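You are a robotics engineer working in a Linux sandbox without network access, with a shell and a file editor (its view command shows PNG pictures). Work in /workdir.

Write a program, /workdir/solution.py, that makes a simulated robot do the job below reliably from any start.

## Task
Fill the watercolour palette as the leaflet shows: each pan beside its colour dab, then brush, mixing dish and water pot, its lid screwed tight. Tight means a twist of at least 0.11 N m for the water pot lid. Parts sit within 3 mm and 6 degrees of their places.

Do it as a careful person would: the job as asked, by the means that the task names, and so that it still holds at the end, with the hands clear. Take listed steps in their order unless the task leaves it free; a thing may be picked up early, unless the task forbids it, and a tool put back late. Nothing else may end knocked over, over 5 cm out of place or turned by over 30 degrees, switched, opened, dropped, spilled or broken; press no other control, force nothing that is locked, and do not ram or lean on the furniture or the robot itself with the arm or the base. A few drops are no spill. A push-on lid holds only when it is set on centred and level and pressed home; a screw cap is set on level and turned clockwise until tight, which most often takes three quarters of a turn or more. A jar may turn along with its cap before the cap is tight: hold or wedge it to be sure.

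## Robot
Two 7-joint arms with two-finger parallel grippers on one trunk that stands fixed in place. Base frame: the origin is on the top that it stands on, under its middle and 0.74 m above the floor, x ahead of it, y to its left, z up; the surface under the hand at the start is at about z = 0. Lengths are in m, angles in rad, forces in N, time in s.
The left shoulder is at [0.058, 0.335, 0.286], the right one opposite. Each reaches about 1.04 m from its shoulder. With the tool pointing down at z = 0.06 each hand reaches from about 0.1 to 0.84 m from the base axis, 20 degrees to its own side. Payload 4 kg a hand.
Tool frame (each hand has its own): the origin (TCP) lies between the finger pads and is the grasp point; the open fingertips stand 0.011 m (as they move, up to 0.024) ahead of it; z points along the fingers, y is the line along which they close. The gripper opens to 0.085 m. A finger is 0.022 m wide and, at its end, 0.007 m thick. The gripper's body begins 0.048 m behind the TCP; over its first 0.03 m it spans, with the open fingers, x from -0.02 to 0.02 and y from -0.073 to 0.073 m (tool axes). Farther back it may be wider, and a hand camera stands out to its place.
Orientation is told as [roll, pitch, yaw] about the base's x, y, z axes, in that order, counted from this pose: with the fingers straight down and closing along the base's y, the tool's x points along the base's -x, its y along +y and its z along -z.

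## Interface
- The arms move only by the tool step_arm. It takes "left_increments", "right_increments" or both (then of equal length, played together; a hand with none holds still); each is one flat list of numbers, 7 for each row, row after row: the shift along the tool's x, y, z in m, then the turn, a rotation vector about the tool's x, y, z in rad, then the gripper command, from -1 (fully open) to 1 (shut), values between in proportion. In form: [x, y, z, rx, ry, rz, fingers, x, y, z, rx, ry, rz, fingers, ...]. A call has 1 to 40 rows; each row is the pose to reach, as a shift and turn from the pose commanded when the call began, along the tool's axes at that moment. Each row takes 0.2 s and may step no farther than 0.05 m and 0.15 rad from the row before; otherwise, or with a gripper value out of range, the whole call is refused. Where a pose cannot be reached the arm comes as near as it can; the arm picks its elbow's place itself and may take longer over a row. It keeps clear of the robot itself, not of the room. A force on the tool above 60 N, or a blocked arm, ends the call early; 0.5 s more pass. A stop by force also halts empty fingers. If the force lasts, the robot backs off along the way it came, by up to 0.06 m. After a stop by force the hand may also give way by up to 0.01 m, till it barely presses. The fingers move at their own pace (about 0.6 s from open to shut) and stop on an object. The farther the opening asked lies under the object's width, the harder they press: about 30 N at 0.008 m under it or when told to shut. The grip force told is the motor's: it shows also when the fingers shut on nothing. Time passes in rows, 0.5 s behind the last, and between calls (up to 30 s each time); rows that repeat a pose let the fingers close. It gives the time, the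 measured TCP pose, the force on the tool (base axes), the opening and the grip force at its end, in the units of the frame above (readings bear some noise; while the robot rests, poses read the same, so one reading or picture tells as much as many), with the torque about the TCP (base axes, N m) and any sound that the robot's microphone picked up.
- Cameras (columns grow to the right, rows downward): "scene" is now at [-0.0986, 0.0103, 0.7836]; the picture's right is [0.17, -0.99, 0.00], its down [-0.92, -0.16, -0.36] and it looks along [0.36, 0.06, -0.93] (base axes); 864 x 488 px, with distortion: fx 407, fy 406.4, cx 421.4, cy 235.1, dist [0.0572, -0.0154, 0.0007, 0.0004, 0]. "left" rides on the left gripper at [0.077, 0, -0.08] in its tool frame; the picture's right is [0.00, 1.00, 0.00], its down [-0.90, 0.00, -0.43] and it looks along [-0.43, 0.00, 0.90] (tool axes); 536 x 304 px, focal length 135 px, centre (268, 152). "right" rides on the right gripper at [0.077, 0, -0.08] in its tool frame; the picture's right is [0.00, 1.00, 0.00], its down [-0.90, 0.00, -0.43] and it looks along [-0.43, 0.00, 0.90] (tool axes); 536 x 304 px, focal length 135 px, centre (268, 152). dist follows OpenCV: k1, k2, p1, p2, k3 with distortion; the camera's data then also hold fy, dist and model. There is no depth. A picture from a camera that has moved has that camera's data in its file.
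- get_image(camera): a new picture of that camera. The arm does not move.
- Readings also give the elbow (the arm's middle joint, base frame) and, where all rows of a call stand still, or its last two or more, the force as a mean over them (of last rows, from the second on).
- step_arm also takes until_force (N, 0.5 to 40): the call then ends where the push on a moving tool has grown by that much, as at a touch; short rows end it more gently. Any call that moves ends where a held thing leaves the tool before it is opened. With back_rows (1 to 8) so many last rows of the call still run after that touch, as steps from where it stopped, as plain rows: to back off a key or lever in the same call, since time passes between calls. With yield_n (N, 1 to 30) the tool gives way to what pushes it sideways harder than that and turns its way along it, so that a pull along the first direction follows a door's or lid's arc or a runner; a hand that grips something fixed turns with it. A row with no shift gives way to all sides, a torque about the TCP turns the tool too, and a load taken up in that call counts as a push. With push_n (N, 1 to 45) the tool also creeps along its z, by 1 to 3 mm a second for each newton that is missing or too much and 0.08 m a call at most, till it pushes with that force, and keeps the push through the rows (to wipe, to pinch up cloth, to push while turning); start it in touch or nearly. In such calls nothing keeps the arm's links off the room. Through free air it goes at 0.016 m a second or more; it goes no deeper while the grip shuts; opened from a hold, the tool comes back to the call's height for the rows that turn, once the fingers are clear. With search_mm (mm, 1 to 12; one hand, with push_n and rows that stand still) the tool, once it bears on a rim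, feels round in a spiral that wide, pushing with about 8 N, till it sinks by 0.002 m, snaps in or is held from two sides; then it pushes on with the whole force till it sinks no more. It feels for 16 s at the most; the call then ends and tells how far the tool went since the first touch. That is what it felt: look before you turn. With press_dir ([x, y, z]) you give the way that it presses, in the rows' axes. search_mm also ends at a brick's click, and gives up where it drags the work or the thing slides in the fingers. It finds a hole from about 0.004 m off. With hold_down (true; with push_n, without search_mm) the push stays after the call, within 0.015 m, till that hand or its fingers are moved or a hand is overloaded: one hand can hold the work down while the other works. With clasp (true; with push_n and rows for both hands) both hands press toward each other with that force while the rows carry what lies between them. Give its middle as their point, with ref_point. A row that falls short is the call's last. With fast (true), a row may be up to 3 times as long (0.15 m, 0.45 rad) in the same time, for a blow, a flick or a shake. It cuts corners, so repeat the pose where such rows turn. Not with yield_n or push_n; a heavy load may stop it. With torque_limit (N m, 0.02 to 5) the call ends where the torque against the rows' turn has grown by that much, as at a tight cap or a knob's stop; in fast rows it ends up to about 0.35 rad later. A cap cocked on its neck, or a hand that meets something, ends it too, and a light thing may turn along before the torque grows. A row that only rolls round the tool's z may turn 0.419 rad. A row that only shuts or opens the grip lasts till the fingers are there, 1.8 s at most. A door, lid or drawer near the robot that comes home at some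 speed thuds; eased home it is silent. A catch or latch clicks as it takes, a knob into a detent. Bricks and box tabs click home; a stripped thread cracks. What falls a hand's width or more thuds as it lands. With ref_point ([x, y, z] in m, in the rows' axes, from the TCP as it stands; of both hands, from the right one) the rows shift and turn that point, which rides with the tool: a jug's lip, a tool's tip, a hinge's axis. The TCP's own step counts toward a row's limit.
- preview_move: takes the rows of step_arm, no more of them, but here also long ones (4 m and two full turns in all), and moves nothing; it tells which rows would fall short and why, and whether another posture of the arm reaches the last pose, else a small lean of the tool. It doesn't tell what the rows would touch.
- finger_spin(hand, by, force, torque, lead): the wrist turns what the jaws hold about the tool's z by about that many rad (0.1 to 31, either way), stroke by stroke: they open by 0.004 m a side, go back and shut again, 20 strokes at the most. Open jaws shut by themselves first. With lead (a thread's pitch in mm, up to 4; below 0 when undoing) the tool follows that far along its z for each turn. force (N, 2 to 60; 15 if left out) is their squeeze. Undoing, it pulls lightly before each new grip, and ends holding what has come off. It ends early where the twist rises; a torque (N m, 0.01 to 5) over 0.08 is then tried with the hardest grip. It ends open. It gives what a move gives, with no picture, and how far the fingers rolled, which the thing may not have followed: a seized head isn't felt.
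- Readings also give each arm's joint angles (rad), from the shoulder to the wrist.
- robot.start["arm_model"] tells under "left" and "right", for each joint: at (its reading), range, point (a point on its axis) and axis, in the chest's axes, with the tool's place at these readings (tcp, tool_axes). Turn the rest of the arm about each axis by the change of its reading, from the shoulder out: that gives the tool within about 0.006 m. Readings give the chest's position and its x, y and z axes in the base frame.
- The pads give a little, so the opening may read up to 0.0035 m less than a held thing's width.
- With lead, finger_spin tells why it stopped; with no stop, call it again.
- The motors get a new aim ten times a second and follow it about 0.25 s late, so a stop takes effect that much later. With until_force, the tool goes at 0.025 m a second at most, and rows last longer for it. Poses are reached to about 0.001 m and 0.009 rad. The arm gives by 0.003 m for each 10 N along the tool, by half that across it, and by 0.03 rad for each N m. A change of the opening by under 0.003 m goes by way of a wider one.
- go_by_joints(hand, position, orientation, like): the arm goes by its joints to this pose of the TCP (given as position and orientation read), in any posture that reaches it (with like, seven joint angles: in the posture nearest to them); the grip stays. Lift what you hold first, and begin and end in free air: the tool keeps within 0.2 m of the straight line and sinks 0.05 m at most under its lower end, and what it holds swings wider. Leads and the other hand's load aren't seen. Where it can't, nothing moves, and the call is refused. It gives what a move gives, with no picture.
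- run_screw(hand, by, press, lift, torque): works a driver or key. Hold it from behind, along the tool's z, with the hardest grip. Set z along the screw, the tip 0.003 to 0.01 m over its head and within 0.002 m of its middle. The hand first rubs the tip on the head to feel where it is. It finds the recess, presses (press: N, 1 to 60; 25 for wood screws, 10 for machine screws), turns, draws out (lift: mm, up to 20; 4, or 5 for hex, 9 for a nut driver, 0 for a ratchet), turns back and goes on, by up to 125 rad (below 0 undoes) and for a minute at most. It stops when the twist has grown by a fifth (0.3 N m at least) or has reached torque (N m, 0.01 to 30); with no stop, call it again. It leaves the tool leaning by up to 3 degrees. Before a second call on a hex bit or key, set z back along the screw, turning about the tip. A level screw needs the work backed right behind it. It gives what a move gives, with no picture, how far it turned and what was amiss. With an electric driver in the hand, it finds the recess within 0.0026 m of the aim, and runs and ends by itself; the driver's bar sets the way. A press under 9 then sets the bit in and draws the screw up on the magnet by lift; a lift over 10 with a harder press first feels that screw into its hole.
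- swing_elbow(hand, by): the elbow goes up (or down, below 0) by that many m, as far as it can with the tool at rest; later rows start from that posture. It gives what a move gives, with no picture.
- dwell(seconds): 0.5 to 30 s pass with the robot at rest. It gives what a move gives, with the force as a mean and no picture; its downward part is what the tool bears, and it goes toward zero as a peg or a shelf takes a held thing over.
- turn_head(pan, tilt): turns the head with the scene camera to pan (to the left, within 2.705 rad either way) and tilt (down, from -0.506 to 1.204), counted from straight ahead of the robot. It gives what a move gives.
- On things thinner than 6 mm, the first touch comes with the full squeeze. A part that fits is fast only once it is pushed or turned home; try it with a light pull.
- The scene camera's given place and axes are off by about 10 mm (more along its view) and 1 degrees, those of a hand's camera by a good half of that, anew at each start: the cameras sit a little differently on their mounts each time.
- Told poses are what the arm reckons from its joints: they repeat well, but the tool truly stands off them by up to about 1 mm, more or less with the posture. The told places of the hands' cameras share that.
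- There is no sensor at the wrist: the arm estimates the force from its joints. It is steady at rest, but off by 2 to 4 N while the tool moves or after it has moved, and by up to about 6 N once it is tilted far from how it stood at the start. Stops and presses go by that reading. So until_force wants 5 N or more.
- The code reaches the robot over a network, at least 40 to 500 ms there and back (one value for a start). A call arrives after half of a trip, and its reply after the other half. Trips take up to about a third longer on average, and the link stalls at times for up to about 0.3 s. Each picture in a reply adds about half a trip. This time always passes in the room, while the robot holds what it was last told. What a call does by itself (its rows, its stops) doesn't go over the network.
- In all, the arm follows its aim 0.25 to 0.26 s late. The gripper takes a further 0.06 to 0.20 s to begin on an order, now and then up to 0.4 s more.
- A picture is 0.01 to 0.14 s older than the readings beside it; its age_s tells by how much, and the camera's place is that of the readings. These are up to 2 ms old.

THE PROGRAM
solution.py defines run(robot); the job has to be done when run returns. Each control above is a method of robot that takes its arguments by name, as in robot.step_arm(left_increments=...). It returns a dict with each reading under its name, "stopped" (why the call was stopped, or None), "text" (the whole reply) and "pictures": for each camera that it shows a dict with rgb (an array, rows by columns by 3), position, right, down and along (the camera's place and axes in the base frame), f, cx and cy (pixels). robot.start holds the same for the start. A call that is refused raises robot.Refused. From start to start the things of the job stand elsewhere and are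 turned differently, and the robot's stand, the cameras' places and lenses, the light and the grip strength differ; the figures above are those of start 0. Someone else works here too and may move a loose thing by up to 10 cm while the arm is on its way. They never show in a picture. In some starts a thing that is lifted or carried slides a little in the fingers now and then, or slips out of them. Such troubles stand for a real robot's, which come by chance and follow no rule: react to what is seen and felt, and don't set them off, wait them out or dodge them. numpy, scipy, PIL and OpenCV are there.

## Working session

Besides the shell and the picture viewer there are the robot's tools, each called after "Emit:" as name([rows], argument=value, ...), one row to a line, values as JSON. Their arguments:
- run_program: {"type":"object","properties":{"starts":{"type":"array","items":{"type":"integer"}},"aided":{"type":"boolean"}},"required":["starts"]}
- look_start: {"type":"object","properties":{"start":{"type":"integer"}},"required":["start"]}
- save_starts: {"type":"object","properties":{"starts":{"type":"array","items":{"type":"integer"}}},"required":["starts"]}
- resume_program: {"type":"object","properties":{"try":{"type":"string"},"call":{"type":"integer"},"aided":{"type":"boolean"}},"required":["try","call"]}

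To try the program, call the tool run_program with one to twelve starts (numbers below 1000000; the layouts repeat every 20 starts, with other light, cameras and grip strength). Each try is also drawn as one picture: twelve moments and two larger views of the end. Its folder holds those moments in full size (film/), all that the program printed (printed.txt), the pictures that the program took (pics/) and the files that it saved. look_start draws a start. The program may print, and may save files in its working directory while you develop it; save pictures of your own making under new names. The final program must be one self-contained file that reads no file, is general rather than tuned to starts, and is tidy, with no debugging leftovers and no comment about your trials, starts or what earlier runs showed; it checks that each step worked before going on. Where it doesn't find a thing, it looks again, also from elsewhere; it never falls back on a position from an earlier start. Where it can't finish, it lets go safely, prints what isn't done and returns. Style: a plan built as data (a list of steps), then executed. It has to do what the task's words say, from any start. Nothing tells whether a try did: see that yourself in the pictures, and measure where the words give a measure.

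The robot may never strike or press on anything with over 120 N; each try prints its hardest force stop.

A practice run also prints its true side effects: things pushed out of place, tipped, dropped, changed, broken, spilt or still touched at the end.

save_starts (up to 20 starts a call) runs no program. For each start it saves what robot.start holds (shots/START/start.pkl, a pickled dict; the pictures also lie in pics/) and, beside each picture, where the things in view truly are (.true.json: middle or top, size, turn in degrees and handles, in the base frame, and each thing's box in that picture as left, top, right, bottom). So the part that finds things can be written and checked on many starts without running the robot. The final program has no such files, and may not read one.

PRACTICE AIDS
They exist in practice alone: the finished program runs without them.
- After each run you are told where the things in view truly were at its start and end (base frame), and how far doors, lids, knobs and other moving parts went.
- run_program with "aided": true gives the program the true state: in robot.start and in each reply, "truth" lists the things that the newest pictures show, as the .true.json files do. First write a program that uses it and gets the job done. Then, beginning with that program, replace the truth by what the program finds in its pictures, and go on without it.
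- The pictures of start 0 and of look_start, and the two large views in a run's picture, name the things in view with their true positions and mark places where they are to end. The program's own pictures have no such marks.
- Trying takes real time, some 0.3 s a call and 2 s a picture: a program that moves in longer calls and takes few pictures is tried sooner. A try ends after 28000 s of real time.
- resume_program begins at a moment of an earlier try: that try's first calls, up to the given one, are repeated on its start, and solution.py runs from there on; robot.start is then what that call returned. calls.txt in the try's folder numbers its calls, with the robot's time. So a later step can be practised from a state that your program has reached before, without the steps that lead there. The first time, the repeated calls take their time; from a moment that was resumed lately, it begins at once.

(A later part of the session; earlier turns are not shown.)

Emit:
run_program(starts=[22,24,25,27,29,31,35,37,39,93], aided=true)

```text
start 22: the program ran to its end; ended at 587 s after 280 calls; force stops 0; side effects: none; picture: runs/020_start22/film.png
truly, at the start (base frame, m): paint pan middle [0.425, 0.321, 0.012], turned -65.0 degrees; paint pan middle [0.197, 0.326, 0.006], turned 2.0 degrees; paint pan middle [0.271, -0.178, 0.012], turned -138.0 degrees; paint pan middle [0.346, 0.339, 0.012], turned 70.0 degrees; paint pan middle [0.28, 0.388, 0.012], turned 55.0 degrees; paint pan middle [0.13, -0.278, 0.006], turned -116.0 degrees; paint pan middle [0.381, 0.292, 0.012], turned 165.0 degrees; paint pan middle [0.457, 0.272, 0.011], turned 53.0 degrees; paint pan middle [0.253, 0.318, 0.012], turned -79.0 degrees; paint pan middle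 [0.136, -0.131, 0.006], turned -118.0 degrees; paint pan middle [0.329, 0.393, 0.012], turned -94.0 degrees; paint pan middle [0.586, 0.396, 0.006], turned 13.0 degrees; pocket brush middle [0.42, -0.236, 0.018], turned -91.0 degrees; square water pot middle [0.379, -0.167, 0.024], turned 16.0 degrees; mixing dish middle [0.355, -0.32, 0.014], turned 25.0 degrees; water pot lid middle [0.292, -0.234, 0.012], turned 128.0 degrees
truly, at the end (base frame, m): paint pan middle [0.425, 0.321, 0.012], turned -65.0 degrees; paint pan middle [0.197, 0.326, 0.006], turned 2.0 degrees; paint pan middle [0.271, -0.178, 0.012], turned -138.0 degrees; paint pan middle [0.346, 0.339, 0.012], turned 70.0 degrees; paint pan middle [0.28, 0.388, 0.012], turned 55.0 degrees; paint pan middle [0.13, -0.278, 0.006], turned -116.0 degrees; paint pan middle [0.381, 0.292, 0.012], turned 165.0 degrees; paint pan middle [0.457, 0.272, 0.011], turned 53.0 degrees; paint pan middle [0.253, 0.318, 0.012], turned -79.0 degrees; paint pan middle [0.136, -0.131, 0.006], turned -118.0 degrees; paint pan middle [0.329, 0.393, 0.012], turned -94.0 degrees; paint pan middle [0.586, 0.396, 0.006], turned 13.0 degrees; pocket brush middle [0.31, 0.078, 0.03], turned -90.0 degrees; square water pot middle [0.342, -0.027, 0.036], turned -92.0 degrees; mixing dish middle [0.278, -0.028, 0.026], turned 65.0 degrees; water pot lid middle [0.342, -0.027, 0.053], turned 73.0 degrees
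                                                                                                                                                                                                                                                                                                                                                                                                                                                                                                                                                                                                                                                                                                                                                                                                                                                                                                                                                                                                                                                                                                                                                                                                                                                                                                                                                                                                                                                                                                                                                                                                                                                                                                                                                                                                                                                                                                                                                                                                                                                                                                                                                                                                                                                                                                                                                                                                                                                                                                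                                                             
calls 280 sim 587.3 real 1030 cpu 123

start 24: the program ran to its end; ended at 570 s after 268 calls; force stops 0; side effects: none; picture: runs/020_start24/film.png
truly, at the start (base frame, m): paint pan middle [0.426, 0.277, 0.006], turned 114.0 degrees; paint pan middle [0.099, 0.22, 0.006], turned -2.0 degrees; paint pan middle [0.216, -0.205, 0.012], turned 24.0 degrees; paint pan middle [0.339, 0.325, 0.012], turned -35.0 degrees; paint pan middle [0.173, 0.421, 0.012], turned -63.0 degrees; paint pan middle [0.15, -0.286, 0.01], turned 140.0 degrees; paint pan middle [0.303, 0.231, 0.012], turned -164.0 degrees; paint pan middle [0.358, 0.253, 0.012], turned -99.0 degrees; paint pan middle [0.228, 0.346, 0.012], turned 134.0 degrees; paint pan middle [0.078, -0.163, 0.006], turned -123.0 degrees; paint pan middle [0.282, 0.376, 0.012], turned -96.0 degrees; paint pan middle [0.416, 0.366, 0.009], turned 65.0 degrees; pocket brush middle [0.365, -0.247, 0.018], turned -88.0 degrees; square water pot middle [0.313, -0.141, 0.024], turned 171.0 degrees; mixing dish middle [0.304, -0.311, 0.014], turned -4.0 degrees; water pot lid middle [0.285, -0.237, 0.012], turned -88.0 degrees
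truly, at the end (base frame, m): paint pan middle [0.426, 0.277, 0.006], turned 114.0 degrees; paint pan middle [0.099, 0.22, 0.006], turned -2.0 degrees; paint pan middle [0.216, -0.205, 0.012], turned 24.0 degrees; paint pan middle [0.339, 0.325, 0.012], turned -35.0 degrees; paint pan middle [0.173, 0.421, 0.012], turned -63.0 degrees; paint pan middle [0.15, -0.286, 0.01], turned 140.0 degrees; paint pan middle [0.303, 0.231, 0.012], turned -164.0 degrees; paint pan middle [0.358, 0.253, 0.012], turned -99.0 degrees; paint pan middle [0.228, 0.346, 0.012], turned 134.0 degrees; paint pan middle [0.078, -0.163, 0.006], turned -123.0 degrees; paint pan middle [0.282, 0.376, 0.012], turned -96.0 degrees; paint pan middle [0.416, 0.366, 0.009], turned 65.0 degrees; pocket brush middle [0.26, 0.078, 0.03], turned -90.0 degrees; square water pot middle [0.292, -0.027, 0.036], turned -91.0 degrees; mixing dish middle [0.229, -0.027, 0.026], turned 53.0 degrees; water pot lid middle [0.292, -0.027, 0.053], turned 80.0 degrees
                                                                                                                                                                                                                                                                                                                                                                                                                                                                                                                                                                                                                                                                                                                                                                                                                                                                                                                                                                                                                                                                                                                                                                                                                                                                                                                                                                                                                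                                                                                                                                                                                                                                                                                                                                                                                                                                                                                                                                                                                                                                                                                                                                                                                                                                                                                                                                                                                                                                                                                                                                             
calls 268 sim 570.3 real 1000 cpu 103

start 25: the program ran to its end; ended at 527 s after 247 calls; force stops 0; side effects: none; picture: runs/020_start25/film.png
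truly, at the start (base frame, m): paint pan middle [0.388, 0.433, 0.012], turned 46.0 degrees; paint pan middle [0.21, 0.25, 0.006], turned -168.0 degrees; paint pan middle [0.141, -0.081, 0.006], turned 134.0 degrees; paint pan middle [0.305, 0.399, 0.012], turned -59.0 degrees; paint pan middle [0.079, -0.108, 0.006], turned 159.0 degrees; paint pan middle [0.274, 0.324, 0.012], turned 78.0 degrees; paint pan middle [0.444, 0.361, 0.012], turned -134.0 degrees; paint pan middle [0.254, 0.377, 0.012], turned -134.0 degrees; paint pan middle [0.193, -0.123, 0.009], turned 139.0 degrees; paint pan middle [0.323, 0.518, 0.012], turned -60.0 degrees; paint pan middle [0.433, 0.476, 0.012], turned -73.0 degrees; pocket brush middle [0.413, -0.135, 0.018], turned -90.0 degrees; square water pot middle [0.282, -0.059, 0.024], turned 33.0 degrees; mixing dish middle [0.29, -0.293, 0.008], turned -113.0 degrees; water pot lid middle [0.301, -0.147, 0.012], turned -46.0 degrees; paint parts board middle [0.33, 0.425, 0.005], turned -90.0 degrees
truly, at the end (base frame, m): paint pan middle [0.388, 0.433, 0.012], turned 46.0 degrees; paint pan middle [0.21, 0.25, 0.006], turned -168.0 degrees; paint pan middle [0.141, -0.081, 0.006], turned 134.0 degrees; paint pan middle [0.305, 0.399, 0.012], turned -59.0 degrees; paint pan middle [0.079, -0.108, 0.006], turned 159.0 degrees; paint pan middle [0.274, 0.324, 0.012], turned 78.0 degrees; paint pan middle [0.444, 0.361, 0.012], turned -134.0 degrees; paint pan middle [0.254, 0.377, 0.012], turned -134.0 degrees; paint pan middle [0.193, -0.123, 0.006], turned 140.0 degrees; paint pan middle [0.323, 0.518, 0.012], turned -60.0 degrees; paint pan middle [0.433, 0.476, 0.012], turned -73.0 degrees; pocket brush middle [0.31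, 0.178, 0.03], turned -90.0 degrees; square water pot middle [0.342, 0.073, 0.036], turned 90.0 degrees; mixing dish middle [0.278, 0.073, 0.026], turned -45.0 degrees; water pot lid middle [0.342, 0.073, 0.053], turned 123.0 degrees; yellow t-shirt middle [0.311, -0.429, 0.037], its own corners (two of the hem, then the upper outer ends) [[0.23, -0.384, 0.002], [0.398, -0.36, 0.012], [0.376, -0.414, 0.001], [0.276, -0.43, 0.001]], the middle of its top edge [0.398, -0.489, 0.006], 19% lying open
                                                                                                                                                                                                                                                                                                                                                                                                                                                                                                                                                                                                                                                                                                                                                                                                                                                                                                                                                                                                                                                                                                                                                                                                                                                                                                                                                                                                                                                                                                                                                                                                                                                                                                                                                                                                                                                                                                                                                                         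                                                                                                                                                                                                                                                                                                                                                                                                                                                                                                                                                                                      
calls 247 sim 526.6 real 907 cpu 89

start 27: the program ran to its end; ended at 1401 s after 529 calls; force stops 0; side effects: none; picture: runs/020_start27/film.png
truly, at the start (base frame, m): paint pan middle [0.463, 0.214, 0.012], turned -104.0 degrees; paint pan middle [0.209, 0.127, 0.01], turned 134.0 degrees; paint pan middle [0.241, -0.223, 0.012], turned 1.0 degrees; paint pan middle [0.311, 0.207, 0.012], turned 50.0 degrees; paint pan middle [0.104, 0.218, 0.006], turned 165.0 degrees; paint pan middle [0.312, -0.405, 0.012], turned 19.0 degrees; paint pan middle [0.377, 0.112, 0.012], turned 77.0 degrees; paint pan middle [0.456, 0.154, 0.012], turned -101.0 degrees; paint pan middle [0.266, 0.247, 0.012], turned 112.0 degrees; paint pan middle [0.184, -0.241, 0.006], turned 45.0 degrees; paint pan middle [0.351, 0.314, 0.012], turned 63.0 degrees; paint pan middle [0.46, 0.302, 0.012], turned -1.0 degrees; pocket brush middle [0.439, -0.322, 0.018], turned -90.0 degrees; square water pot middle [0.359, -0.237, 0.024], turned -90.0 degrees; mixing dish middle [0.359, -0.384, 0.014], turned -90.0 degrees; water pot lid middle [0.36, -0.293, 0.012], turned -93.0 degrees
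truly, at the end (base frame, m): paint pan middle [0.463, 0.214, 0.012], turned -104.0 degrees; paint pan middle [0.209, 0.127, 0.01], turned 134.0 degrees; paint pan middle [0.242, -0.225, 0.012], turned 0.0 degrees; paint pan middle [0.311, 0.207, 0.012], turned 50.0 degrees; paint pan middle [0.104, 0.218, 0.006], turned 165.0 degrees; paint pan middle [0.311, -0.408, 0.012], turned 19.0 degrees; paint pan middle [0.377, 0.112, 0.012], turned 77.0 degrees; paint pan middle [0.456, 0.154, 0.012], turned -101.0 degrees; paint pan middle [0.266, 0.247, 0.012], turned 112.0 degrees; paint pan middle [0.184, -0.241, 0.006], turned 45.0 degrees; paint pan middle [0.351, 0.314, 0.012], turned 63.0 degrees; paint pan middle [0.46, 0.302, 0.012], turned -1.0 degrees; pocket brush middle [0.31, -0.023, 0.03], turned -90.0 degrees; square water pot middle [0.358, -0.234, 0.024], turned -96.0 degrees; mixing dish middle [0.403, -0.309, 0.028], turned -138.0 degrees; water pot lid middle [0.361, -0.297, 0.012], turned -94.0 degrees
                                                                                                                                                                                                                                                                                                                                                                                                                                                                                                                                                                                                                                                                                                                                                                                                                                                                                                                                                                                                                                                                                                                                                                                                                                                                                                                                                                                                                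                                                                                                                                                                                                                                                                                                                                                                                                                                                                                                                                                                                                                                                                                                                                                                                                                                                                                                                                                                                                                                                                                                                                            
calls 529 sim 1401.1 real 1848 cpu 344

start 29: the program ran to its end; ended at 744 s after 346 calls; force stops 0; side effects: none; picture: runs/020_start29/film.png
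truly, at the start (base frame, m): paint pan middle [0.408, 0.425, 0.012], turned -93.0 degrees; paint pan middle [0.195, 0.303, 0.006], turned 1.0 degrees; paint pan middle [0.225, -0.083, 0.012], turned -149.0 degrees; paint pan middle [0.277, 0.419, 0.012], turned -165.0 degrees; paint pan middle [0.088, -0.146, 0.006], turned 179.0 degrees; paint pan middle [0.269, 0.341, 0.012], turned 172.0 degrees; paint pan middle [0.442, 0.379, 0.012], turned 139.0 degrees; paint pan middle [0.163, 0.503, 0.006], turned -171.0 degrees; paint pan middle [0.22, -0.176, 0.012], turned 67.0 degrees; paint pan middle [0.31, 0.485, 0.012], turned -101.0 degrees; paint pan middle [0.386, 0.478, 0.012], turned 120.0 degrees; pocket brush middle [0.415, -0.154, 0.018], turned -84.0 degrees; square water pot middle [0.314, -0.061, 0.024], turned 133.0 degrees; mixing dish middle [0.366, -0.237, 0.014], turned -156.0 degrees; water pot lid middle [0.374, -0.139, 0.012], turned -2.0 degrees; palette leaflet middle [0.592, 0.044, 0.133], turned -88.0 degrees
truly, at the end (base frame, m): paint pan middle [0.408, 0.425, 0.012], turned -93.0 degrees; paint pan middle [0.195, 0.303, 0.006], turned 1.0 degrees; paint pan middle [0.225, -0.083, 0.012], turned -149.0 degrees; paint pan middle [0.277, 0.419, 0.012], turned -165.0 degrees; paint pan middle [0.096, 0.427, 0.006], turned -138.0 degrees; paint pan middle [0.088, -0.146, 0.006], turned 179.0 degrees; paint pan middle [0.269, 0.341, 0.012], turned 172.0 degrees; paint pan middle [0.442, 0.379, 0.012], turned 139.0 degrees; paint pan middle [0.163, 0.503, 0.006], turned -171.0 degrees; paint pan middle [0.221, -0.176, 0.012], turned 67.0 degrees; paint pan middle [0.31, 0.485, 0.012], turned -101.0 degrees; paint pan middle [0.386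, 0.478, 0.012], turned 120.0 degrees; pocket brush middle [0.315, 0.178, 0.03], turned -93.0 degrees; square water pot middle [0.341, 0.073, 0.036], turned 88.0 degrees; mixing dish middle [0.278, 0.076, 0.026], turned 132.0 degrees; water pot lid middle [0.341, 0.073, 0.053], turned -171.0 degrees
                                                                                                                                                                                                                                                                                                                                                                                                                                                                                                                                                                                                                                                                                                                                                                                                                                                                                                                                                                                                                                                                                                                                                                                                                                                                                                                                                                                                                                                                                                                                                                                                                                                                                                                                                                                                                                                                                                                                                                                                                                                                                                                                                                                   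                                                                                                                                                                                                                                                                                                                                                                          
calls 346 sim 743.9 real 1185 cpu 131

start 31: the program ran to its end; ended at 677 s after 336 calls; force stops 0; side effects: none; picture: runs/020_start31/film.png
truly, at the start (base frame, m): paint pan middle [0.337, 0.386, 0.012], turned 51.0 degrees; paint pan middle [0.156, 0.255, 0.011], turned 38.0 degrees; paint pan middle [0.164, -0.109, 0.012], turned -75.0 degrees; paint pan middle [0.278, 0.362, 0.012], turned -78.0 degrees; paint pan middle [0.038, 0.45, 0.006], turned -119.0 degrees; paint pan middle [0.054, -0.21, 0.006], turned -130.0 degrees; paint pan middle [0.255, 0.285, 0.012], turned 13.0 degrees; paint pan middle [0.329, 0.277, 0.012], turned -47.0 degrees; paint pan middle [0.147, 0.301, 0.01], turned 76.0 degrees; paint pan middle [0.228, -0.208, 0.012], turned 160.0 degrees; paint pan middle [0.227, 0.415, 0.012], turned 74.0 degrees; paint pan middle [0.353, 0.438, 0.012], turned -90.0 degrees; pocket brush middle [0.363, -0.185, 0.018], turned -90.0 degrees; square water pot middle [0.278, -0.084, 0.024], turned 48.0 degrees; mixing dish middle [0.429, -0.386, 0.008], turned 34.0 degrees; water pot lid middle [0.291, -0.153, 0.012], turned 156.0 degrees
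truly, at the end (base frame, m): paint pan middle [0.337, 0.386, 0.012], turned 51.0 degrees; paint pan middle [0.156, 0.255, 0.011], turned 38.0 degrees; paint pan middle [0.164, -0.109, 0.012], turned -75.0 degrees; paint pan middle [0.278, 0.362, 0.012], turned -78.0 degrees; paint pan middle [0.038, 0.45, 0.006], turned -119.0 degrees; paint pan middle [0.054, -0.21, 0.006], turned -130.0 degrees; paint pan middle [0.255, 0.285, 0.012], turned 13.0 degrees; paint pan middle [0.329, 0.277, 0.012], turned -47.0 degrees; paint pan middle [0.147, 0.301, 0.01], turned 76.0 degrees; paint pan middle [0.228, -0.208, 0.012], turned 160.0 degrees; paint pan middle [0.227, 0.415, 0.012], turned 74.0 degrees; paint pan middle [0.353, 0.438, 0.012], turned -90.0 degrees; pocket brush middle [0.261, 0.129, 0.03], turned -91.0 degrees; square water pot middle [0.291, 0.023, 0.036], turned -180.0 degrees; mixing dish middle [0.228, 0.024, 0.026], turned 88.0 degrees; water pot lid middle [0.291, 0.023, 0.053], turned -98.0 degrees
                                                                                                                                                                                                                                                                                                                                                                                                                                                                                                                                                                                                                                                                                                                                                                                                                                                                                                                                                                                                                                                                                                                                                                                                                                                                                                                                                                                                                  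                                                                                                                                                                                                                                                                                                                                                                                                                                                                                                                                                                                                                                                                                                                                                                                                                                                                                                                                                                                                                                                                                                                                           
calls 336 sim 677.0 real 1136 cpu 114

start 35: the program ran to its end; ended at 739 s after 389 calls; force stops 0; side effects: none; picture: runs/020_start35/film.png
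truly, at the start (base frame, m): paint pan middle [0.463, 0.416, 0.01], turned -138.0 degrees; paint pan middle [0.195, 0.364, 0.009], turned 144.0 degrees; paint pan middle [0.208, -0.031, 0.006], turned -125.0 degrees; paint pan middle [0.359, 0.442, 0.012], turned 169.0 degrees; paint pan middle [0.23, 0.512, 0.012], turned 88.0 degrees; paint pan middle [0.1, -0.168, 0.006], turned 102.0 degrees; paint pan middle [0.327, 0.385, 0.012], turned 90.0 degrees; paint pan middle [0.466, 0.326, 0.01], turned -47.0 degrees; paint pan middle [0.214, 0.425, 0.012], turned 55.0 degrees; paint pan middle [0.1, -0.007, 0.006], turned -92.0 degrees; paint pan middle [0.328, 0.525, 0.012], turned -49.0 degrees; paint pan middle [0.445, 0.525, 0.012], turned 118.0 degrees; pocket brush middle [0.457, -0.132, 0.018], turned -91.0 degrees; square water pot middle [0.393, -0.06, 0.024], turned -73.0 degrees; mixing dish middle [0.412, -0.313, 0.008], turned 116.0 degrees; water pot lid middle [0.357, -0.148, 0.012], turned -53.0 degrees
truly, at the end (base frame, m): paint pan middle [0.463, 0.416, 0.01], turned -138.0 degrees; paint pan middle [0.195, 0.364, 0.009], turned 144.0 degrees; paint pan middle [0.208, -0.031, 0.006], turned -125.0 degrees; paint pan middle [0.359, 0.442, 0.012], turned 169.0 degrees; paint pan middle [0.23, 0.512, 0.012], turned 88.0 degrees; paint pan middle [0.1, -0.168, 0.006], turned 102.0 degrees; paint pan middle [0.327, 0.385, 0.012], turned 90.0 degrees; paint pan middle [0.466, 0.326, 0.01], turned -47.0 degrees; paint pan middle [0.214, 0.425, 0.012], turned 55.0 degrees; paint pan middle [0.1, -0.007, 0.006], turned -92.0 degrees; paint pan middle [0.328, 0.525, 0.012], turned -49.0 degrees; paint pan middle [0.445, 0.525, 0.012], turned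 118.0 degrees; pocket brush middle [0.309, 0.178, 0.03], turned -90.0 degrees; square water pot middle [0.341, 0.072, 0.036], turned 90.0 degrees; mixing dish middle [0.278, 0.072, 0.026], turned -173.0 degrees; water pot lid middle [0.341, 0.072, 0.053], turned 38.0 degrees
                                                                                                                                                                                                                                                                                                                                                                                                                                                                                                                                                                                                                                                                                                                                                                                                                                                                                                                                                                                                                                                                                                                                                                                                                                                                                                                                                                                                                                                                                                                                                                                                                                                                                                                                                                                                                                                                                                                                                                                                                                                                                                                                                                                                           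                                                                                                                                                                                                                                                                                                                                                   
calls 389 sim 739.4 real 1151 cpu 88

start 37: the program ran to its end; ended at 1401 s after 597 calls; force stops 0; side effects: none; picture: runs/020_start37/film.png
truly, at the start (base frame, m): paint pan middle [0.489, 0.253, 0.006], turned 2.0 degrees; paint pan middle [0.246, 0.2, 0.012], turned -116.0 degrees; paint pan middle [0.149, -0.186, 0.006], turned 104.0 degrees; paint pan middle [0.327, 0.225, 0.012], turned -85.0 degrees; paint pan middle [0.253, 0.302, 0.012], turned -84.0 degrees; paint pan middle [0.321, 0.166, 0.012], turned -103.0 degrees; paint pan middle [0.539, 0.225, 0.006], turned 167.0 degrees; paint pan middle [0.28, 0.237, 0.012], turned -88.0 degrees; paint pan middle [0.196, -0.269, 0.006], turned -121.0 degrees; paint pan middle [0.383, 0.306, 0.012], turned 100.0 degrees; paint pan middle [0.565, 0.29, 0.006], turned -159.0 degrees; pocket brush middle [0.448, -0.333, 0.018], turned -83.0 degrees; square water pot middle [0.358, -0.259, 0.024], turned -83.0 degrees; mixing dish middle [0.395, -0.414, 0.014], turned 46.0 degrees; water pot lid middle [0.356, -0.328, 0.012], turned -173.0 degrees; paint parts board middle [0.327, 0.225, 0.005], turned -93.0 degrees
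truly, at the end (base frame, m): paint pan middle [0.489, 0.253, 0.006], turned 2.0 degrees; paint pan middle [0.246, 0.2, 0.012], turned -116.0 degrees; paint pan middle [0.149, -0.186, 0.006], turned 104.0 degrees; paint pan middle [0.327, 0.225, 0.012], turned -85.0 degrees; paint pan middle [0.253, 0.302, 0.012], turned -84.0 degrees; paint pan middle [0.158, -0.425, 0.006], turned -160.0 degrees; paint pan middle [0.321, 0.166, 0.012], turned -103.0 degrees; paint pan middle [0.539, 0.225, 0.006], turned 167.0 degrees; paint pan middle [0.28, 0.237, 0.012], turned -88.0 degrees; paint pan middle [0.196, -0.269, 0.006], turned -121.0 degrees; paint pan middle [0.383, 0.306, 0.012], turned 100.0 degrees; paint pan middle [0.565, 0.29, 0.006], turned -159.0 degrees; pocket brush middle [0.31, -0.022, 0.03], turned -90.0 degrees; square water pot middle [0.358, -0.259, 0.024], turned -83.0 degrees; mixing dish middle [0.377, -0.29, 0.027], turned 37.0 degrees; water pot lid middle [0.356, -0.328, 0.012], turned -172.0 degrees
                                                                                                                                                                                                                                                                                                                                                                                                                                                                                                                                                                                                                                                                                                                                                                                                                                                                                                                                                                                                                                                                                                                                                                                                                                                                                                                                                                                                           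                                                                                                                                                                                                                                                                                                                                                                                                                                                                                                                                                                                                                                                                                                                                                                                                                                                                                                                                                                                                                                                                                                                                                 
calls 597 sim 1400.6 real 1954 cpu 346

start 39: the program ran to its end; ended at 532 s after 251 calls; force stops 0; side effects: none; picture: runs/020_start39/film.png
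truly, at the start (base frame, m): paint pan middle [0.373, 0.314, 0.012], turned 22.0 degrees; paint pan middle [0.226, 0.282, 0.012], turned -61.0 degrees; paint pan middle [0.288, -0.181, 0.012], turned 27.0 degrees; paint pan middle [0.33, 0.325, 0.012], turned -81.0 degrees; paint pan middle [0.179, 0.366, 0.006], turned -70.0 degrees; paint pan middle [0.204, -0.359, 0.006], turned -148.0 degrees; paint pan middle [0.335, 0.221, 0.012], turned 65.0 degrees; paint pan middle [0.453, 0.231, 0.012], turned -23.0 degrees; paint pan middle [0.252, 0.325, 0.012], turned -81.0 degrees; paint pan middle [0.239, -0.219, 0.012], turned 165.0 degrees; paint pan middle [0.33, 0.397, 0.012], turned -96.0 degrees; paint pan middle [0.456, 0.379, 0.011], turned -126.0 degrees; pocket brush middle [0.413, -0.235, 0.018], turned -90.0 degrees; square water pot middle [0.339, -0.131, 0.024], turned -10.0 degrees; mixing dish middle [0.333, -0.297, 0.014], turned -90.0 degrees; water pot lid middle [0.357, -0.237, 0.012], turned -169.0 degrees
truly, at the end (base frame, m): paint pan middle [0.373, 0.314, 0.012], turned 22.0 degrees; paint pan middle [0.226, 0.282, 0.012], turned -61.0 degrees; paint pan middle [0.288, -0.181, 0.012], turned 27.0 degrees; paint pan middle [0.33, 0.325, 0.012], turned -81.0 degrees; paint pan middle [0.179, 0.366, 0.006], turned -70.0 degrees; paint pan middle [0.204, -0.359, 0.006], turned -148.0 degrees; paint pan middle [0.335, 0.221, 0.012], turned 65.0 degrees; paint pan middle [0.453, 0.231, 0.012], turned -23.0 degrees; paint pan middle [0.252, 0.325, 0.012], turned -81.0 degrees; paint pan middle [0.239, -0.219, 0.012], turned 165.0 degrees; paint pan middle [0.33, 0.397, 0.012], turned -96.0 degrees; paint pan middle [0.456, 0.379, 0.011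], turned -126.0 degrees; pocket brush middle [0.31, 0.079, 0.03], turned -91.0 degrees; square water pot middle [0.342, -0.027, 0.036], turned -91.0 degrees; mixing dish middle [0.278, -0.027, 0.026], turned -28.0 degrees; water pot lid middle [0.342, -0.027, 0.053], turned 117.0 degrees
                                                                                                                                                                                                                                                                                                                                                                                                                                                                                                                                                                                                                                                                                                                                                                                                                                                                                                                                                                                                                                                                                                                                                                                                                                                                                                                                                                                                                                                                                                                                                                                                                                                                                                                                                                                                                                                                                                                                                                                                                                                                                                                                                                                              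                                                                                                                                                                                                                                                                                                                                                                
calls 251 sim 532.4 real 970 cpu 101

start 93: the program ran to its end; ended at 1403 s after 570 calls; force stops 0; side effects: none; picture: runs/020_start93/film.png
truly, at the start (base frame, m): paint pan middle [0.332, 0.2, 0.012], turned -138.0 degrees; paint pan middle [0.154, 0.116, 0.011], turned 85.0 degrees; paint pan middle [0.178, -0.268, 0.012], turned 148.0 degrees; paint pan middle [0.28, 0.225, 0.012], turned -81.0 degrees; paint pan middle [0.172, 0.266, 0.012], turned -126.0 degrees; paint pan middle [0.261, -0.494, 0.006], turned -131.0 degrees; paint pan middle [0.28, 0.153, 0.012], turned -99.0 degrees; paint pan middle [0.411, 0.141, 0.01], turned 64.0 degrees; paint pan middle [0.146, 0.212, 0.006], turned -15.0 degrees; paint pan middle [0.233, -0.319, 0.012], turned -119.0 degrees; paint pan middle [0.307, 0.271, 0.012], turned 20.0 degrees; paint pan middle [0.529, 0.255, 0.006], turned 131.0 degrees; pocket brush middle [0.363, -0.335, 0.018], turned -90.0 degrees; square water pot middle [0.283, -0.25, 0.024], turned -90.0 degrees; mixing dish middle [0.258, -0.412, 0.014], turned 126.0 degrees; water pot lid middle [0.283, -0.322, 0.012], turned -90.0 degrees
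truly, at the end (base frame, m): paint pan middle [0.332, 0.2, 0.012], turned -138.0 degrees; paint pan middle [0.154, 0.116, 0.011], turned 85.0 degrees; paint pan middle [0.178, -0.268, 0.012], turned 148.0 degrees; paint pan middle [0.28, 0.225, 0.012], turned -81.0 degrees; paint pan middle [0.172, 0.266, 0.012], turned -126.0 degrees; paint pan middle [0.261, -0.494, 0.006], turned -131.0 degrees; paint pan middle [0.28, 0.153, 0.012], turned -99.0 degrees; paint pan middle [0.411, 0.141, 0.01], turned 64.0 degrees; paint pan middle [0.146, 0.212, 0.006], turned -15.0 degrees; paint pan middle [0.233, -0.319, 0.012], turned -119.0 degrees; paint pan middle [0.307, 0.271, 0.012], turned 20.0 degrees; paint pan middle [0.529, 0.255, 0.006], turned 131.0 degrees; pocket brush middle [0.261, -0.023, 0.03], turned -90.0 degrees; square water pot middle [0.283, -0.25, 0.024], turned -90.0 degrees; mixing dish middle [0.264, -0.219, 0.028], turned 79.0 degrees; water pot lid middle [0.283, -0.322, 0.012], turned -90.0 degrees
                                                                                                                                                                                                                                                                                                                                                                                                                                                                                                                                                                                                                                                                                                                                                                                                                                                                                                                                                                                                                                                                                                                                                                                                                                                                                                                                                                                                              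                                                                                                                                                                                                                                                                                                                                                                                                                                                                                                                                                                                                                                                                                                                                                                                                                                                                                                                                                                                                                                                                                                                                              
calls 570 sim 1402.5 real 1957 cpu 380
```

```bash
cd /workdir; ls; ls dev; wc -l dev/p[0-9]*.py
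```

```text
__pycache__
dev
pics
runs
shots
solution.py
start0
ba.pkl
ba0.py
ba1.py
ba2.py
base.py
build.sh
costs.py
crop.py
dbg.py
e1.py
e2.py
e3.py
e4.py
e5.py
e6.py
e7.py
ed.py
geo.py
geo2.py
heads.pkl
lg.py
mk_heads.py
mk_old.py
mk_set.py
mont.py
odd.sh
old.py
old18
p1_geometry.py
p2_things.py
p3_vision.py
p4_parts.py
p5_room.py
p6_arm.py
p7_plan.py
p8_bench.py
p9_job.py
pc.py
press.py
py
rs.py
scenes.pkl
show.py
sol.py
t34.py
t_board.py
t_br.py
t_br2.py
t_col.py
t_cov.py
t_det.py
t_fit.py
t_h.py
t_h2.py
t_hand.py
t_lost.py
t_old.py
t_old2.py
t_old3.py
t_pal.py
t_plan.py
t_re.py
t_room.py
t_route.py
t_set.py
t_v.py
t_white.py
t_wr.py
t_x.py
unused.py
v_br.py
v_d.py
v_d2.py
viz.py
x_drop.py
x_drop2.py
x_flip.py
   96 dev/p1_geometry.py
  120 dev/p2_things.py
  201 dev/p3_vision.py
  365 dev/p4_parts.py
  192 dev/p5_room.py
  204 dev/p6_arm.py
  163 dev/p7_plan.py
  351 dev/p8_bench.py
  348 dev/p9_job.py
 2040 total
```

```bash
cd /workdir; cat dev/odd.sh; ls -d runs/* tries/* 2>/dev/null | tail -20; cat dev/x_drop2.py
```

```text
#!/bin/sh
for d in /workdir/runs/$1_*; do echo "== $(basename $d)"; grep -E "^[a-zA-Z]|STOP|NONE|REFUSED|POSTURE|ROUTE|lower False|spin|File|Error" $d/printed.txt | grep -vE "^calls|twist at the wrist|The palette is filled|spin 9" | sed 's/; the commanded pose is now the measured one//; s/it is not where it was thought to be/gone/' | cut -c1-${2:-130} | uniq -c | sed 's/^ *1 //' | head -${3:-14}; done
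runs/018_start38
runs/018_start41
runs/019_start25
runs/019_start26
runs/019_start30
runs/019_start32
runs/019_start35
runs/019_start36
runs/019_start38
runs/019_start93
runs/020_start22
runs/020_start24
runs/020_start25
runs/020_start27
runs/020_start29
runs/020_start31
runs/020_start35
runs/020_start37
runs/020_start39
runs/020_start93

import random as _rnd
_follow = Arm.follow; _DROPPED = []
def _follow2(s, poses, stride=0.045, **o):
    poses = list(poses); load = _J.load
    if load and s is _J.arm and len(poses) > 6 and not o and _DROPPED.count(load.name) < 2 and tilt_of(s.aim @ load.pose) < 0.5:
        _DROPPED.append(load.name); rnd = _rnd.Random(int(_R.t * 10) + _R.n)
        k = rnd.randint(4, len(poses) - 1)
        if k > 14: _follow(s, poses[:k - 8], stride); poses = poses[k - 8:]; k = 8
        rows = s.rows(poses[:k], stride)
        for row in rows[-4:]: row[6] = 1 - 2 * (load.width + 0.005) / FULL_OPENING
        s.read(s.robot.step_arm(**{s.name + "_increments": [float(x) for r in rows for x in r]})); s.aim = s.pose
        _follow(s, [s.aim] * 3); _p('DROP', load.name, _fmt(s.aim @ load.pose))
        return "dropped"
    return _follow(s, poses, stride, **o)
Arm.follow = _follow2
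ATTEMPTS = 14
PLAN = [("survey",), ("put", "brush"), ("put", "dish"), ("put", "pot"), ("put", "lid"), ("inspect", "dish", "lid"), ("inspect", "brush"), ("withdraw",)]
```

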